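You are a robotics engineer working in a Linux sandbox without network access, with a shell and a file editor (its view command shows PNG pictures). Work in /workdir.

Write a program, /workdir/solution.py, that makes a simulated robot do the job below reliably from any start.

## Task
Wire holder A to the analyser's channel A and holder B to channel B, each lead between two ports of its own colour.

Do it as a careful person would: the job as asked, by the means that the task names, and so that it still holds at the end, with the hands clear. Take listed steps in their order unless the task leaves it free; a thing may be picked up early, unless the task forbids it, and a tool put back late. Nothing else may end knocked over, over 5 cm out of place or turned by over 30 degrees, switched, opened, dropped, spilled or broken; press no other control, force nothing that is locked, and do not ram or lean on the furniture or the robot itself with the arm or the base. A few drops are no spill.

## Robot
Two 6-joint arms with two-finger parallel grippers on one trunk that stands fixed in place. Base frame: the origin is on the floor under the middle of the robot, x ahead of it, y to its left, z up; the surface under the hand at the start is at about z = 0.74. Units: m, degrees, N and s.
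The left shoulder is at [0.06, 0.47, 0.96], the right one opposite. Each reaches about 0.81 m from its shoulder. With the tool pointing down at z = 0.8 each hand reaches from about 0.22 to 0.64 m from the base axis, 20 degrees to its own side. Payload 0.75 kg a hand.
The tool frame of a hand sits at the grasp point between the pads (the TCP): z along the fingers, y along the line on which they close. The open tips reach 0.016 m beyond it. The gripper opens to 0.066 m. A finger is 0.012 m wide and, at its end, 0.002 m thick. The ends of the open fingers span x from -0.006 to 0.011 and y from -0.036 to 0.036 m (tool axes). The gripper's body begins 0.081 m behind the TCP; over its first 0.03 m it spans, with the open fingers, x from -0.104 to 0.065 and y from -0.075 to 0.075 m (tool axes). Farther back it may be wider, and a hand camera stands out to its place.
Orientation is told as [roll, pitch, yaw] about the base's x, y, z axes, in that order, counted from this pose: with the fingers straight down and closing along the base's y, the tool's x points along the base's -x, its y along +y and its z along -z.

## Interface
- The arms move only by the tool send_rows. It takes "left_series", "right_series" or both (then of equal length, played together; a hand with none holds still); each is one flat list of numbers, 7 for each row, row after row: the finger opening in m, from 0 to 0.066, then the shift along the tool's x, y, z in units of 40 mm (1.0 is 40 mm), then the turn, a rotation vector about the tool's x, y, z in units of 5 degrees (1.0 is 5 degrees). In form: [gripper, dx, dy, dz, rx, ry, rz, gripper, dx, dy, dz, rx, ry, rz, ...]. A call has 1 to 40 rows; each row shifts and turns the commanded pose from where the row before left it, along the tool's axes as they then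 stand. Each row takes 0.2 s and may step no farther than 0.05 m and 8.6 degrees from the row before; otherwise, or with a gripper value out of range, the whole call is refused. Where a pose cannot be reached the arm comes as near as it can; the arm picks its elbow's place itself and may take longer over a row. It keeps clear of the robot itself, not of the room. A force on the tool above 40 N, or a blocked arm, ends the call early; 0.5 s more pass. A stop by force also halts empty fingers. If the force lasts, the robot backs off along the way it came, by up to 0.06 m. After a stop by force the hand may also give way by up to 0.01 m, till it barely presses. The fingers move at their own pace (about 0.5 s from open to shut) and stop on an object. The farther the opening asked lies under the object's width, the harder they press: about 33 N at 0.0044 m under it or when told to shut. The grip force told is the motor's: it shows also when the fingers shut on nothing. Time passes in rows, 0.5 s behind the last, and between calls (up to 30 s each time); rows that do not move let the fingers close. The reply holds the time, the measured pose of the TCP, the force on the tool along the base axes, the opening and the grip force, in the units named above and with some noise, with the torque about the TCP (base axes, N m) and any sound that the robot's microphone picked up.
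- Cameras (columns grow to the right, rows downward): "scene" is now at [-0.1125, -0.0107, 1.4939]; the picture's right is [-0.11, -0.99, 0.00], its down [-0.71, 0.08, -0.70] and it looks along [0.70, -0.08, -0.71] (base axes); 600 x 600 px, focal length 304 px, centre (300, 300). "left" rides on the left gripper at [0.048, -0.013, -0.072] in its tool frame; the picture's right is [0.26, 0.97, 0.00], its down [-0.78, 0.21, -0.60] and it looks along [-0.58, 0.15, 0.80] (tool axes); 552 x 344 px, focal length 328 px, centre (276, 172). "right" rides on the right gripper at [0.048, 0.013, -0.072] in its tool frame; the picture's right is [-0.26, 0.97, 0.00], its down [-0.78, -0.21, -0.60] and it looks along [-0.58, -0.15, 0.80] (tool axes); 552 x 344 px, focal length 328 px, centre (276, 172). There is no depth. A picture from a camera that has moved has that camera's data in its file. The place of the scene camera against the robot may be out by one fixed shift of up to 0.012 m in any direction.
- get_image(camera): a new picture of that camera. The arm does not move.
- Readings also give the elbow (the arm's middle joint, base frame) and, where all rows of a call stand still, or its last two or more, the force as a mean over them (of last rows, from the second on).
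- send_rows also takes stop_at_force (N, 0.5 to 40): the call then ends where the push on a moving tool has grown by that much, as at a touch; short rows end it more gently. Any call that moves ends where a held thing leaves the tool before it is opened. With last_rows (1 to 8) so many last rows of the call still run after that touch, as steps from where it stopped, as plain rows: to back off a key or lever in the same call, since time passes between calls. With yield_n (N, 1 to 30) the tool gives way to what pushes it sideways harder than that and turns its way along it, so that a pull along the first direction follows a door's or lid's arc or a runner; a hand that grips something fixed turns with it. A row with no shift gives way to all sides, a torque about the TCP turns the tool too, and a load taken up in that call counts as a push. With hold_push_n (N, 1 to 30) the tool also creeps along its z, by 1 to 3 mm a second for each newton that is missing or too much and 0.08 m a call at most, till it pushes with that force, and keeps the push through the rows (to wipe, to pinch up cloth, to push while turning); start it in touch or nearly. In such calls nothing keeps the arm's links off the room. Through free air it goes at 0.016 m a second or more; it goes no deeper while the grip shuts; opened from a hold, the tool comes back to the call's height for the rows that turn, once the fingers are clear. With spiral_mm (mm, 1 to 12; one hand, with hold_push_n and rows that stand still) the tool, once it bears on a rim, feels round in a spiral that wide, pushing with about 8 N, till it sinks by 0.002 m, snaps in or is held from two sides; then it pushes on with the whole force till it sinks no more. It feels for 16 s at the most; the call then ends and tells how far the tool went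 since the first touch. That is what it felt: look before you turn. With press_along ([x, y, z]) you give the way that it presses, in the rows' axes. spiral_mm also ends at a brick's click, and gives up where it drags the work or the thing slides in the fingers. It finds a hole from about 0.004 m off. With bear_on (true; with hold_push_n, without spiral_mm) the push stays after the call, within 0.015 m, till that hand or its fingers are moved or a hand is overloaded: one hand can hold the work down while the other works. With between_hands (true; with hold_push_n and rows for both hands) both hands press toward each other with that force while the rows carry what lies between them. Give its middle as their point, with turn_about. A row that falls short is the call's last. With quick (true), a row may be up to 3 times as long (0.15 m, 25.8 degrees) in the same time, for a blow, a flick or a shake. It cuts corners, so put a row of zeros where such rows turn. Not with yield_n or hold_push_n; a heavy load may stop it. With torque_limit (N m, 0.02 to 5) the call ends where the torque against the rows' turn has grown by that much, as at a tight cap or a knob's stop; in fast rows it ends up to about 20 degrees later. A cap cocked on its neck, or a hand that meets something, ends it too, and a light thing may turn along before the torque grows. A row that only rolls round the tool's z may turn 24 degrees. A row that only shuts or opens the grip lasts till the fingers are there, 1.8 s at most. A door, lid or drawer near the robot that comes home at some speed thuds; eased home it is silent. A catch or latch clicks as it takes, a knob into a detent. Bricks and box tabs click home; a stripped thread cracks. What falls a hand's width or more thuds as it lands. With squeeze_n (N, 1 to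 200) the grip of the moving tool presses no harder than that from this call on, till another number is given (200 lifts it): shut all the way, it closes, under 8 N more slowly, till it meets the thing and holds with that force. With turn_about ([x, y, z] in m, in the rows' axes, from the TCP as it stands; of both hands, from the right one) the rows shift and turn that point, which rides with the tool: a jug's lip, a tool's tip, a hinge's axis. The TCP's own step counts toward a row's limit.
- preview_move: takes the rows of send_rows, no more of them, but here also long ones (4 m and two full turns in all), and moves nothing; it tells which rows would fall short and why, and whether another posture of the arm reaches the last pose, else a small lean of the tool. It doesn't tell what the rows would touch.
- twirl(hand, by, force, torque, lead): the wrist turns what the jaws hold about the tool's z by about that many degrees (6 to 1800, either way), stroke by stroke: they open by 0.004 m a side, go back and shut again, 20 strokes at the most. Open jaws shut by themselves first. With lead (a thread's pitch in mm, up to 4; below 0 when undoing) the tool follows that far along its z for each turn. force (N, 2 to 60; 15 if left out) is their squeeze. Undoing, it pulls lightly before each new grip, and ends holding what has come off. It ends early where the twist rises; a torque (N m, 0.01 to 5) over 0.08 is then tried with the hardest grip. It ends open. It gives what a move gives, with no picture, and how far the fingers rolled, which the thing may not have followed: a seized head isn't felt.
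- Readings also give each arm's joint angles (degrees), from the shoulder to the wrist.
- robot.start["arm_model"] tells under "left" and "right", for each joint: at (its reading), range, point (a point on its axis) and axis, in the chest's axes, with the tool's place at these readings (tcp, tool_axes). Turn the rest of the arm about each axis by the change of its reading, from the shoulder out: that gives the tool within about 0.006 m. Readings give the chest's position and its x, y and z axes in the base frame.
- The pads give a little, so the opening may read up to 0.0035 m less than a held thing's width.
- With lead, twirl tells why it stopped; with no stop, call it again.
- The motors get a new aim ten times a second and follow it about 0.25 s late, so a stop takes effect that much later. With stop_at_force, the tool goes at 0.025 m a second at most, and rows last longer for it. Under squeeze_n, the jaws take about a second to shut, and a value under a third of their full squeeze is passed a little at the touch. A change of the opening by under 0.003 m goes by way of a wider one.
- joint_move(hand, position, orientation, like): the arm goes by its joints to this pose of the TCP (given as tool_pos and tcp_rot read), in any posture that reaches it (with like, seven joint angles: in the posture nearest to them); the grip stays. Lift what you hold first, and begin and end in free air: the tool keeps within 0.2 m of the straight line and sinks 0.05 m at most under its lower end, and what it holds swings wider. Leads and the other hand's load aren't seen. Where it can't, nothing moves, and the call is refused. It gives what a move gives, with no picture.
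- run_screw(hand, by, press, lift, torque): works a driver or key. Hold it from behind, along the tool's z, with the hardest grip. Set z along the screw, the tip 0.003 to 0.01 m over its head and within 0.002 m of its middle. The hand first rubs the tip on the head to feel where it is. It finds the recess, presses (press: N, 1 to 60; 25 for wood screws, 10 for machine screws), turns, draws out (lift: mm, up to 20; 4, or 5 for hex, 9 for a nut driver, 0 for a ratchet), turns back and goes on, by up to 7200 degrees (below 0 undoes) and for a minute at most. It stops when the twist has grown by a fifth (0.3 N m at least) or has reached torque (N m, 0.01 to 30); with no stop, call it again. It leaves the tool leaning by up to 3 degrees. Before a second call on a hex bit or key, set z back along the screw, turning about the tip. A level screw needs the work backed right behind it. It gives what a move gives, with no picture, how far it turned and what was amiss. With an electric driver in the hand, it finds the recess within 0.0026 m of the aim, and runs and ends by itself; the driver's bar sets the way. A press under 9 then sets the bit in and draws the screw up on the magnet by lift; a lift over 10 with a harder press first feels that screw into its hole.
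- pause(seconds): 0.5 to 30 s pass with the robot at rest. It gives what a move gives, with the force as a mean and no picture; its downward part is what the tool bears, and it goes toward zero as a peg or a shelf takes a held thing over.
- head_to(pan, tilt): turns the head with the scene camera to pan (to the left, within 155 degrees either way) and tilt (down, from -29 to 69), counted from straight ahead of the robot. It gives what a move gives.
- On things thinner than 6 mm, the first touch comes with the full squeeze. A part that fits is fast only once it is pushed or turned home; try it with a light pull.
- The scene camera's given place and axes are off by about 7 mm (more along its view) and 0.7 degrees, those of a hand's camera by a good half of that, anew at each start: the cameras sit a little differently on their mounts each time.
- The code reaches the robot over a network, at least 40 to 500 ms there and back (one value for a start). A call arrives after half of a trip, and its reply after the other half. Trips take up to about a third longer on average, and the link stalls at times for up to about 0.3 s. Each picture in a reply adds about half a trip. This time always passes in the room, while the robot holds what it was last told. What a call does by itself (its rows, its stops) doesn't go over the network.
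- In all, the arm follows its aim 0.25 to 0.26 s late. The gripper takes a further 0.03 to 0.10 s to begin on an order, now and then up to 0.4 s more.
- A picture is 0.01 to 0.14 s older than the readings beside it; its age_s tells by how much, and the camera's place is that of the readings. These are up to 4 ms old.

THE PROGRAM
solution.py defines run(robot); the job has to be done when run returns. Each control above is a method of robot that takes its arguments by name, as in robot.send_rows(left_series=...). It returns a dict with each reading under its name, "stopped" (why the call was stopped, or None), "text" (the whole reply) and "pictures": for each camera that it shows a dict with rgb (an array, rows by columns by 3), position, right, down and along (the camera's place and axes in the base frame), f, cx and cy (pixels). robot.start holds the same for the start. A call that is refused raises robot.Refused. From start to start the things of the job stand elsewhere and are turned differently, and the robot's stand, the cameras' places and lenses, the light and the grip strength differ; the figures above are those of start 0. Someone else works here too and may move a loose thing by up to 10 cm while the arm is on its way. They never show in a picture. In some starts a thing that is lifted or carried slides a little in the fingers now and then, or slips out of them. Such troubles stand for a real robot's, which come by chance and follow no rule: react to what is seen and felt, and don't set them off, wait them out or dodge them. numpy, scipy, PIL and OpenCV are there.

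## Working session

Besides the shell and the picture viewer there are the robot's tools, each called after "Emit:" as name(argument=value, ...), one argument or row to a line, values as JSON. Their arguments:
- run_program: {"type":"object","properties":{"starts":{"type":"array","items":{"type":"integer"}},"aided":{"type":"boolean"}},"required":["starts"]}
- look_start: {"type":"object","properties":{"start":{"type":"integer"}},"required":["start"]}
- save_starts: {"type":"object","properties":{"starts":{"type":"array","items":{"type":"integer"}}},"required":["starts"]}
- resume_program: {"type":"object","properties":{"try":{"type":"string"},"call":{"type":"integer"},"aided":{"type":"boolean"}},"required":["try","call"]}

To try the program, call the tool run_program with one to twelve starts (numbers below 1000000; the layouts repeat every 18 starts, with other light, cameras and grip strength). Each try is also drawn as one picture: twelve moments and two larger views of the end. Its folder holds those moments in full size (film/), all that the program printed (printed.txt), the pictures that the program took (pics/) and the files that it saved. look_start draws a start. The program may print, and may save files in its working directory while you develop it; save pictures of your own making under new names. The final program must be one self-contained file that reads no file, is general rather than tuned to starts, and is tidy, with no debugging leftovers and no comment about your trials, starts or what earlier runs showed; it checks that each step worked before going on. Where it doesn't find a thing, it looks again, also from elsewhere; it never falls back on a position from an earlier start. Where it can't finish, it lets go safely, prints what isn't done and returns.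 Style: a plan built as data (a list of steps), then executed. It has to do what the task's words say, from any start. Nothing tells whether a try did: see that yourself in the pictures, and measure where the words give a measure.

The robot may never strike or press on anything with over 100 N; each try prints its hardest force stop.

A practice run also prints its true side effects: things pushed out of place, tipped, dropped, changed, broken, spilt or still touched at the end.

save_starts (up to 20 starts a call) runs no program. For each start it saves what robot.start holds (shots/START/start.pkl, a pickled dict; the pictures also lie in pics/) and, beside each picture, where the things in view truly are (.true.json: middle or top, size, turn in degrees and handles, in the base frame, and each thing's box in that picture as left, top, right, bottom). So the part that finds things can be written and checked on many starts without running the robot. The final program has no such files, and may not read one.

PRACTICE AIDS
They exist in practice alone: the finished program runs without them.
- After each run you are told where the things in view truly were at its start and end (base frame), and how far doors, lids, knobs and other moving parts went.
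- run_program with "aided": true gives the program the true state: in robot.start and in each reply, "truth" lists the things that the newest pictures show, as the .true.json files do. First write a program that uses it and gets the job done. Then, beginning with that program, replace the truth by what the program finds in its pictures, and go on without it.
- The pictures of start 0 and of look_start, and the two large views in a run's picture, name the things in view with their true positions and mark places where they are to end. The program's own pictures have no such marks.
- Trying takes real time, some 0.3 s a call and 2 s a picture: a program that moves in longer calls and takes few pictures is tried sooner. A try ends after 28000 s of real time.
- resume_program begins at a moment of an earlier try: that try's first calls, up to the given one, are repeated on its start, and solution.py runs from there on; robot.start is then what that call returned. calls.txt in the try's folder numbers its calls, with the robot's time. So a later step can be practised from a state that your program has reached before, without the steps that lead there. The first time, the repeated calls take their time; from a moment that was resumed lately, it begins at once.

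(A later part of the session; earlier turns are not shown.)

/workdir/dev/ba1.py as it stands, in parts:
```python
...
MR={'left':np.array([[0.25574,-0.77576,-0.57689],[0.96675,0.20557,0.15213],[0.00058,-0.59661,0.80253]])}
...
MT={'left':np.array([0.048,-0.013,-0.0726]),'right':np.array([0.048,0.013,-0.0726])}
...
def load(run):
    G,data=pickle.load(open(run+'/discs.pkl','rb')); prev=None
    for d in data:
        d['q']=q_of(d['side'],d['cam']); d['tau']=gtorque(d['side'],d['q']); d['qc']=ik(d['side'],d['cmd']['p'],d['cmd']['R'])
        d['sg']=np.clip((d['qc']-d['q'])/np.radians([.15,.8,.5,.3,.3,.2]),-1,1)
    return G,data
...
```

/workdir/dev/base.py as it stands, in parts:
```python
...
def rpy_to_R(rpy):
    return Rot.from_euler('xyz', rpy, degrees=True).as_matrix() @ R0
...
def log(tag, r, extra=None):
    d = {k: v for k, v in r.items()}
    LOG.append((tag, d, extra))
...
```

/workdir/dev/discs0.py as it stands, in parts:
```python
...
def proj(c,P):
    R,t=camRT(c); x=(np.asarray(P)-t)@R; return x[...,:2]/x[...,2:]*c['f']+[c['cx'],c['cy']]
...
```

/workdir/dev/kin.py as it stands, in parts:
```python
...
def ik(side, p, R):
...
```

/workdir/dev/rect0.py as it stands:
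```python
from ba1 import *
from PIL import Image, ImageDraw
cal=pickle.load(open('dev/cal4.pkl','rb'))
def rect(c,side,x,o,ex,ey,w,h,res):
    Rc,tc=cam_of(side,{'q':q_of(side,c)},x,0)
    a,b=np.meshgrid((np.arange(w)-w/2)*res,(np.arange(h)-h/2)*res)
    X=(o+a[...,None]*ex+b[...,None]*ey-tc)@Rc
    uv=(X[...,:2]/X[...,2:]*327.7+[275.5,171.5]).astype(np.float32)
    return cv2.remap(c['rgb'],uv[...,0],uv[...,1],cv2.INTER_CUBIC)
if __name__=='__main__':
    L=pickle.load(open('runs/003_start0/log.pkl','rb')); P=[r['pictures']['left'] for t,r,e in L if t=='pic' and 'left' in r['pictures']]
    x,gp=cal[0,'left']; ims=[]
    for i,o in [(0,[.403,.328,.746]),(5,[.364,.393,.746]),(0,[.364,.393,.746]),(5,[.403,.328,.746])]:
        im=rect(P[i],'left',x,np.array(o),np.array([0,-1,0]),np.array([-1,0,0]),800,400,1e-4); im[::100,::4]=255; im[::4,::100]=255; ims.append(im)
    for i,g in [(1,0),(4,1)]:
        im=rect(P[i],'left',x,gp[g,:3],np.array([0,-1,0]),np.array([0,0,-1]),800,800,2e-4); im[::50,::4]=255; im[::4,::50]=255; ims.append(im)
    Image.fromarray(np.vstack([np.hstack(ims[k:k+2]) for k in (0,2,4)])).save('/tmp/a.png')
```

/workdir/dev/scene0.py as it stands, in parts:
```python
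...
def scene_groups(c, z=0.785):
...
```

View /tmp/a.png

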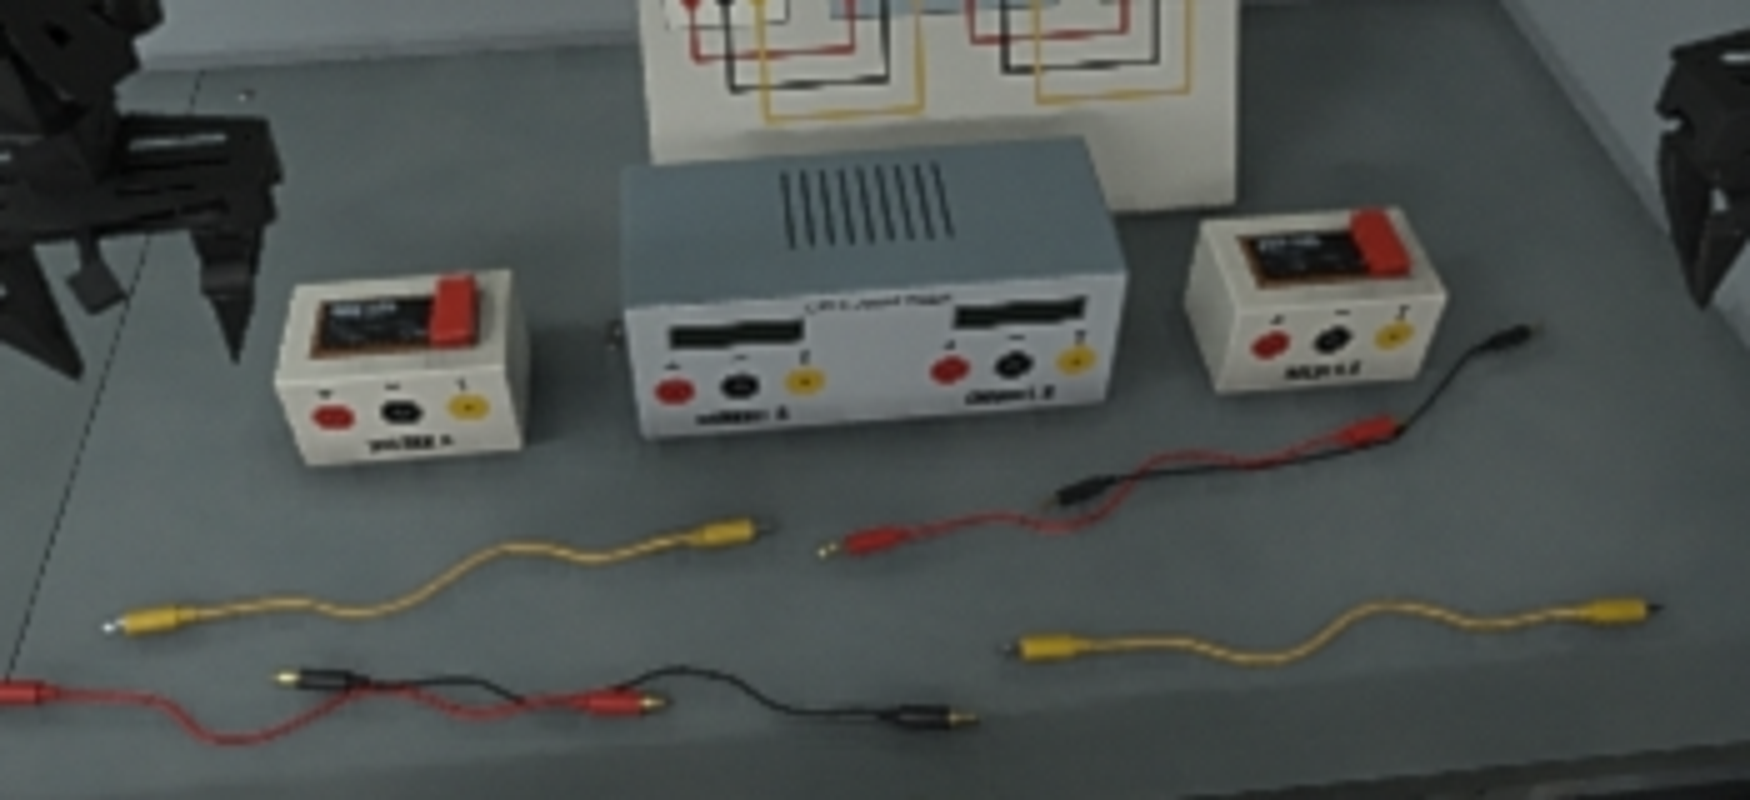

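```bash
cd /workdir; rm /tmp/a.png; export OMP_NUM_THREADS=1; python3 dev/ba2.py; python3 dev/rect0.py
```

```text
start0 left med 0.159 [-0.45  0.04  0.25  1.47 -2.09 -4.13] [-1.81  0.3  -0.47] [-0.12 -0.48 -0.01] rad 12.28
[ 515.03  191.02   -0.01  514.89  -13.71    0.02  514.96 -183.67    0.17  510.62 -389.76    0.  ]
start0 right med 0.160 [ 0.16  0.04  0.15 -0.5   1.4  -2.65] [ 0.48 -2.85  3.36] [0.05 0.32 0.  ] rad 12.23
[ 504.96  189.05   -0.63  504.78  -15.93    0.03  504.89 -185.93    0.02  505.07 -390.88    0.02]
start1 left med 0.183 [ 1.25 -0.01  0.17 -4.29 -0.16  3.25] [-7.87 -2.02  2.76] [-0.12 -0.3   0.02] rad 12.53
[ 508.95  185.31   -0.13  508.6   -19.92   -0.12  508.48 -190.61   -0.17  499.98 -387.76    0.  ]
start1 right med 0.277 [ 0.26 -0.04  0.37  1.41 -4.78  2.12] [-4.18 -1.99  4.33] [-0.68 -0.39  0.01] rad 12.11
[ 518.74  195.57   -0.86  519.78   -8.71    0.64  521.94 -178.62    0.78  524.56 -383.62    0.67]
start2 left med 0.167 [-0.76  0.26 -0.18  1.61 -2.03 -1.57] [ 5.36  1.16 -9.65] [ 0.05  0.59 -0.02] rad 12.27
[ 566.61   89.36   -0.15  565.77 -115.25   -0.06  565.33 -284.69    0.2   579.74 -514.23    0.  ]
start2 right med 0.171 [-0.61  0.14  0.17  0.2  -1.03 -1.44] [ 0.71 -0.3  -0.58] [ 0.26  0.3  -0.  ] rad 12.33
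[ 576.32   76.24    0.    564.67 -120.49   -0.44  563.16 -290.29   -0.46  561.32 -495.19   -0.52]
start5 left med 0.160 [ 0.77  0.02  0.08 -2.48 -0.29 -2.24] [ 3.87  1.12 -9.74] [-0.17  0.12 -0.02] rad 12.43
[ 510.3   137.28   -0.07  510.01  -67.81   -0.04  509.85 -237.96   -0.08  506.47 -443.34    0.  ]
start5 right med 0.187 [ 0.55  0.15  0.36 -1.87  0.47 -0.23] [-0.31  0.28 -6.5 ] [-0.14 -0.15 -0.  ] rad 12.39
[ 509.64  140.6     0.    506.85  -64.77   -0.02  506.39 -235.45   -0.16  505.62 -440.57   -0.18]
[ 48.33 -12.82 -72.41  -0.29  -0.21   0.15] 0.13903785613230005
[ 48.24  12.89 -72.61   1.03   0.12   0.25] 0.1540397639625534
```

View /tmp/a.png

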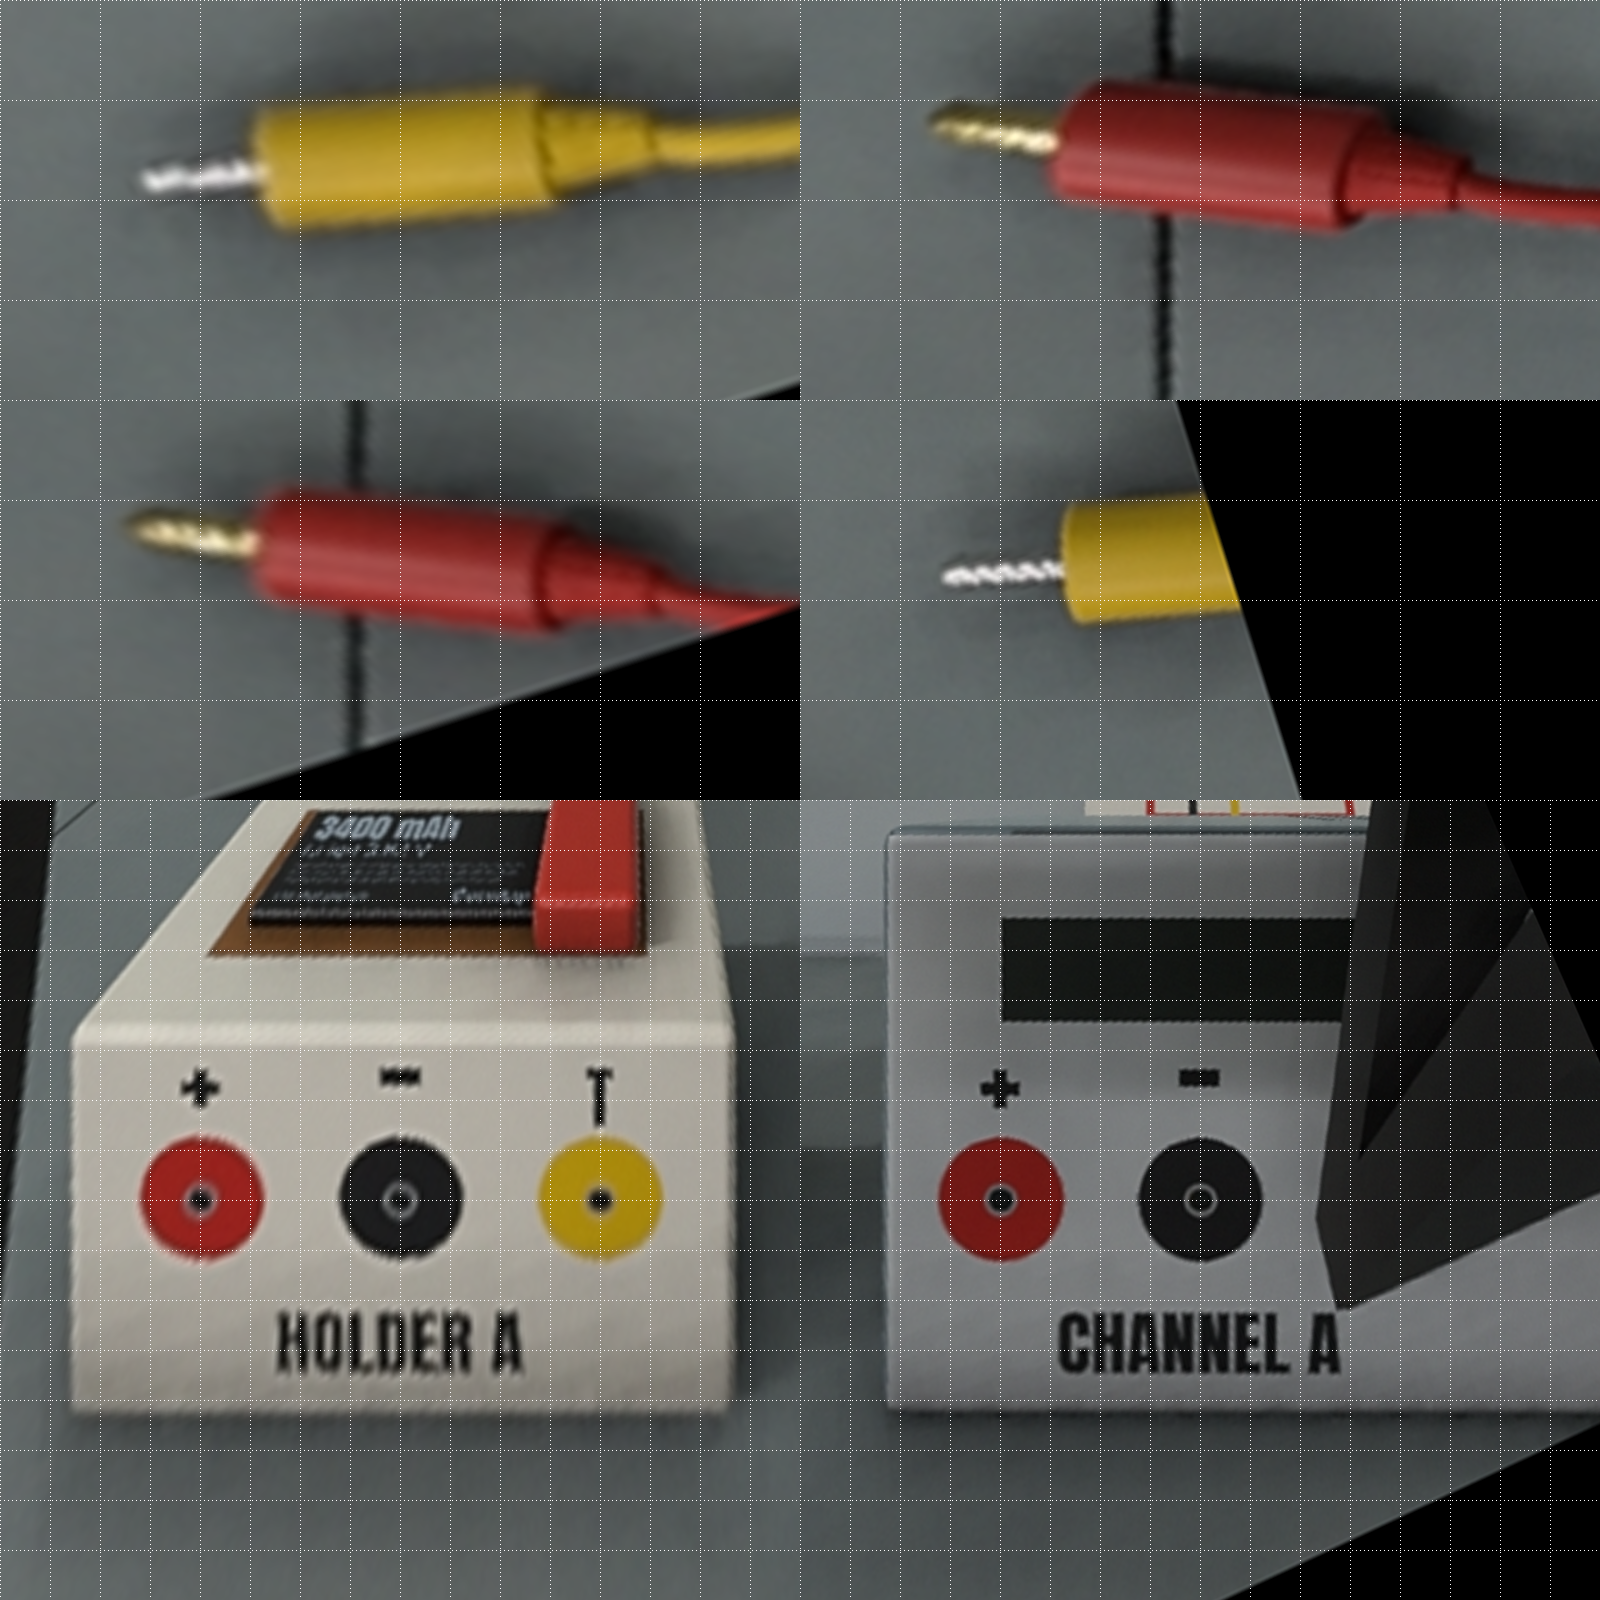

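```bash
cd /workdir; export OMP_NUM_THREADS=1; cat > dev/fr0.py <<'EOF'
from ba1 import *
for run in sorted(glob.glob('runs/004_*')):
    L=pickle.load(open(run+'/log.pkl','rb'))
    for side in ['left','right']:
        E=[];prev=None
        for t,r,e in L:
            if e and e['side']==side:
                q=ik(side,np.array(r[side+'_tool_pos']),rpy_to_R(r[side+'_tcp_rot'])); qc=ik(side,e['p'],e['R'])
                qb=ik(side,e['p']+(prev['p']-e['p'])*0.15,e['R']@Rot.from_rotvec(Rot.from_matrix(e['R'].T@prev['R']).as_rotvec()*0.15).as_matrix()) if prev else None
                if t=='cal' and qb is not None: E.append(np.degrees(np.r_[qc-q,qc-qb]))
                prev=e
        E=np.array(E)
        print(run[-6:],side,' | '.join('%5.2f±%.2f %5.2f±%.2f'%(E[E[:,6+j]>.5,j].mean(),E[E[:,6+j]>.5,j].std(),E[E[:,6+j]<-.5,j].mean(),E[E[:,6+j]<-.5,j].std()) for j in range(6)))
for i in range(18):
    s=pickle.load(open(f'shots/{i}/start.pkl','rb')); G=scene_groups(s['pictures']['scene'],0.782)
    print(i,[ (round(float(g[0]),3),round(float(g[1]),3),round(float(np.degrees(np.arctan2(d[0],-d[1]))))) for g,d in G])
# deck edge
for i,uv in [(0,(450,(408+130*1.5)/1.5)),]: pass
EOF
python3 dev/fr0.py 2>&1 | grep -v Warn; python3 - <<'EOF'
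import sys; sys.path.insert(0,'dev')
from ba1 import *
from PIL import Image
ims=[]
for i in [0,12,15,10]:
    c=pickle.load(open(f'shots/{i}/start.pkl','rb'))['pictures']['scene']
    y,x=np.meshgrid(0.9-np.arange(900)*0.002,0.9-np.arange(450)*0.002)
    uv=proj(c,np.stack([x,y,0*x+0.744],-1)).astype(np.float32)
    im=cv2.remap(c['rgb'],uv[...,0],uv[...,1],cv2.INTER_CUBIC); im[::50,::4]=255; im[::4,::50]=255; ims.append(im)
Image.fromarray(np.vstack([np.hstack(ims[:2]),np.hstack(ims[2:])])).save('/tmp/a.png')
EOF
```

```text
start0 left  0.12±0.13 -0.15±0.09 |  0.65±0.28 -1.14±0.30 |  0.29±0.13 -0.26±0.37 |  0.23±0.44 -0.04±0.36 |  0.09±0.30 -0.31±0.31 |  0.10±0.39 -0.13±0.37
start0 right  0.10±0.12 -0.19±0.17 |  0.39±0.28 -0.93±0.19 |  0.45±0.15 -0.53±0.24 | -0.35±0.39 -0.46±0.51 |  0.33±0.18  0.12±0.15 |  0.19±0.48  0.11±0.43
start1 left  0.09±0.14 -0.13±0.11 |  0.46±0.42 -1.24±0.33 |  0.32±0.18 -0.39±0.43 |  0.33±0.43  0.08±0.42 |  0.17±0.34 -0.17±0.19 |  0.05±0.45 -0.13±0.32
start1 right  0.15±0.14 -0.07±0.25 |  0.69±0.37 -0.71±0.08 |  0.22±0.22 -0.79±0.27 | -0.29±0.62 -0.26±0.62 |  0.43±0.25  0.17±0.29 | -0.06±0.55  0.17±0.81
start2 left  0.01±0.14 -0.18±0.18 |  0.51±0.51 -1.58±0.41 |  0.39±0.57 -0.02±0.66 |  0.73±0.48  0.39±0.31 | -0.11±0.43 -0.61±0.35 | -0.04±0.27 -0.48±0.60
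start2 right  0.13±0.18 -0.21±0.28 |  0.43±0.40 -1.24±0.32 |  0.26±0.33 -0.41±0.34 | -0.23±0.57 -0.50±0.42 |  0.07±0.31 -0.32±0.35 |  0.18±0.32  0.18±0.71
start5 left  0.02±0.18 -0.19±0.11 |  0.54±0.47 -1.18±0.31 |  0.18±0.26 -0.44±0.53 |  0.10±0.36  0.02±0.32 |  0.30±0.31 -0.06±0.28 | -0.07±0.42 -0.16±0.32
start5 right  0.24±0.25 -0.00±0.30 |  0.57±0.35 -1.02±0.24 |  0.28±0.32 -0.57±0.21 | -0.69±0.86 -0.72±0.94 |  0.34±0.32 -0.40±0.31 |  0.58±0.90  0.56±0.87
0 [(0.519, 0.195, -1), (0.517, -0.012, 0), (0.516, -0.185, 0), (0.513, -0.391, 0)]
1 [(0.501, 0.195, 1), (0.501, -0.011, 0), (0.501, -0.179, -1), (0.503, -0.39, 0)]
2 [(0.579, 0.077, 0), (0.58, -0.133, 1), (0.581, -0.306, 0), (0.582, -0.516, 0)]
3 [(0.483, 0.158, 0), (0.483, -0.056, -1), (0.483, -0.232, 1), (0.483, -0.443, 0)]
4 [(0.533, 0.211, -1), (0.533, 0.001, 0), (0.534, -0.173, 0), (0.536, -0.383, 1)]
5 [(0.512, 0.141, 0), (0.511, -0.067, 0), (0.511, -0.239, -1), (0.509, -0.445, 0)]
6 [(0.523, 0.207, 1), (0.528, -0.001, 1), (0.53, -0.174, 1), (0.535, -0.382, 2)]
7 [(0.51, 0.192, 0), (0.513, -0.012, 2), (0.516, -0.181, 1), (0.519, -0.388, 2)]
8 [(0.45, 0.241, -1), (0.451, 0.039, 0), (0.451, -0.131, 1), (0.45, -0.333, -1)]
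9 [(0.5, 0.185, 2), (0.504, -0.019, 1), (0.508, -0.19, 1), (0.512, -0.398, 1)]
10 [(0.459, 0.097, 0), (0.46, -0.109, 1), (0.461, -0.28, 0), (0.463, -0.489, 0)]
11 [(0.509, 0.18, 2), (0.51, -0.027, 0), (0.509, -0.198, 0), (0.508, -0.406, 0)]
12 [(0.464, 0.239, 0), (0.464, 0.036, 1), (0.463, -0.132, 0), (0.464, -0.336, -1)]
13 [(0.512, 0.203, 0), (0.514, -0.004, 0), (0.516, -0.175, 1), (0.518, -0.381, 0)]
14 [(0.467, 0.235, 0), (0.465, 0.028, 1), (0.463, -0.142, 0), (0.461, -0.347, -1)]
15 [(0.451, 0.148, 0), (0.452, -0.058, 0), (0.451, -0.229, 1), (0.452, -0.436, 0)]
16 [(0.573, -0.081, 0), (0.573, -0.253, -1), (0.574, -0.46, 0)]
17 [(0.466, 0.24, 0), (0.465, 0.035, -1), (0.464, -0.135, 0), (0.464, -0.341, -1)]
```

View /tmp/a.png

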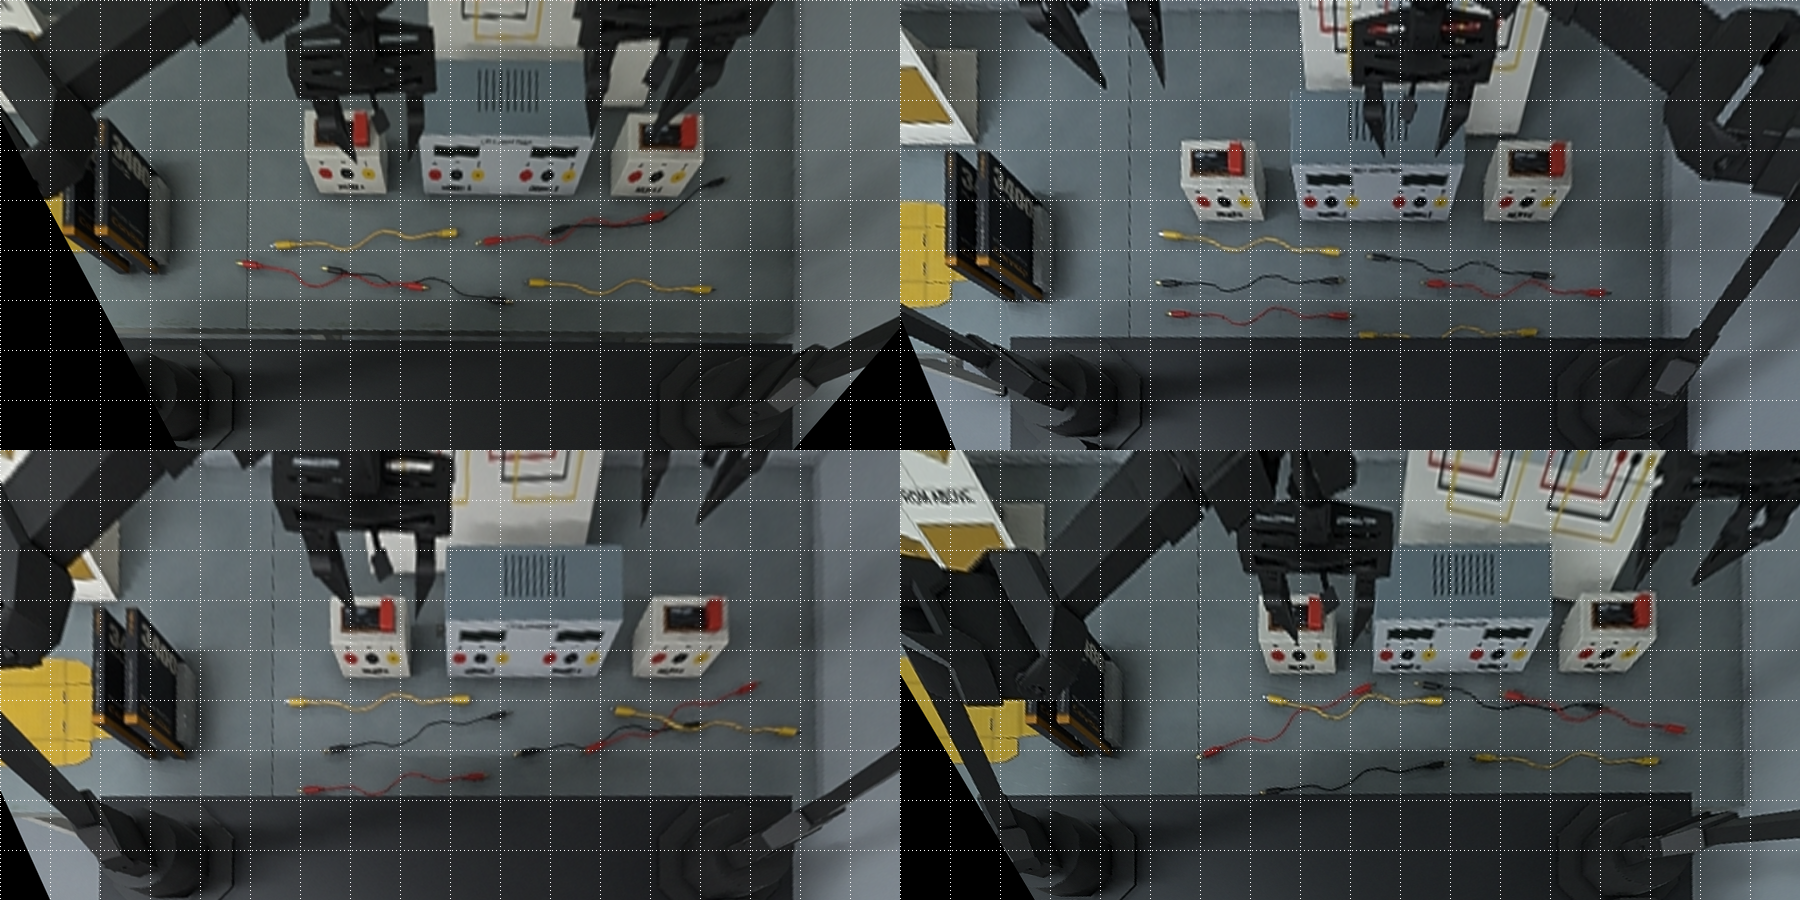

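```bash
cd /workdir; export OMP_NUM_THREADS=1; python3 - <<'EOF'
import sys; sys.path.insert(0,'dev')
from ba1 import *
from PIL import Image
cal=pickle.load(open('dev/cal4.pkl','rb'))
ims=[]
for st,side in [(0,'left'),(2,'left'),(5,'left'),(1,'left'),(0,'right'),(5,'right')]:
    L=pickle.load(open(f'runs/004_start{st}/log.pkl','rb'))
    P=np.array([r['pictures'][side]['rgb'] for t,r,e in L if t=='pic' and side in r['pictures']])
    im=np.percentile(P,60,axis=0); im=(255*(im/160).clip(0,1)**0.6).astype(np.uint8)
    x,_=cal[st,side]; Rc=Rot.from_rotvec(x[9:12]).as_matrix()@MR[side]; tc=MT[side]+x[6:9]
    a,b=np.meshgrid((np.arange(300)-150)*2e-4,np.arange(400)*2e-4-0.05)
    X=(np.stack([a,0*a+(0.033 if side=='left' else -0.033),b],-1)-tc)@Rc
    uv=(X[...,:2]/X[...,2:]*327.7+[275.5,171.5]).astype(np.float32)
    o=cv2.remap(im,uv[...,0],uv[...,1],cv2.INTER_CUBIC); o[::50,::4]=(255,0,0); o[::4,::50]=(255,0,0); o[250,:]=(0,255,0); o[:,150]=(0,255,0); ims.append(o)
Image.fromarray(np.vstack([np.hstack(ims[:3]),np.hstack(ims[3:])])).resize((1350,1200)).save('/tmp/a.png')
EOF
```

```text
(no output)
```

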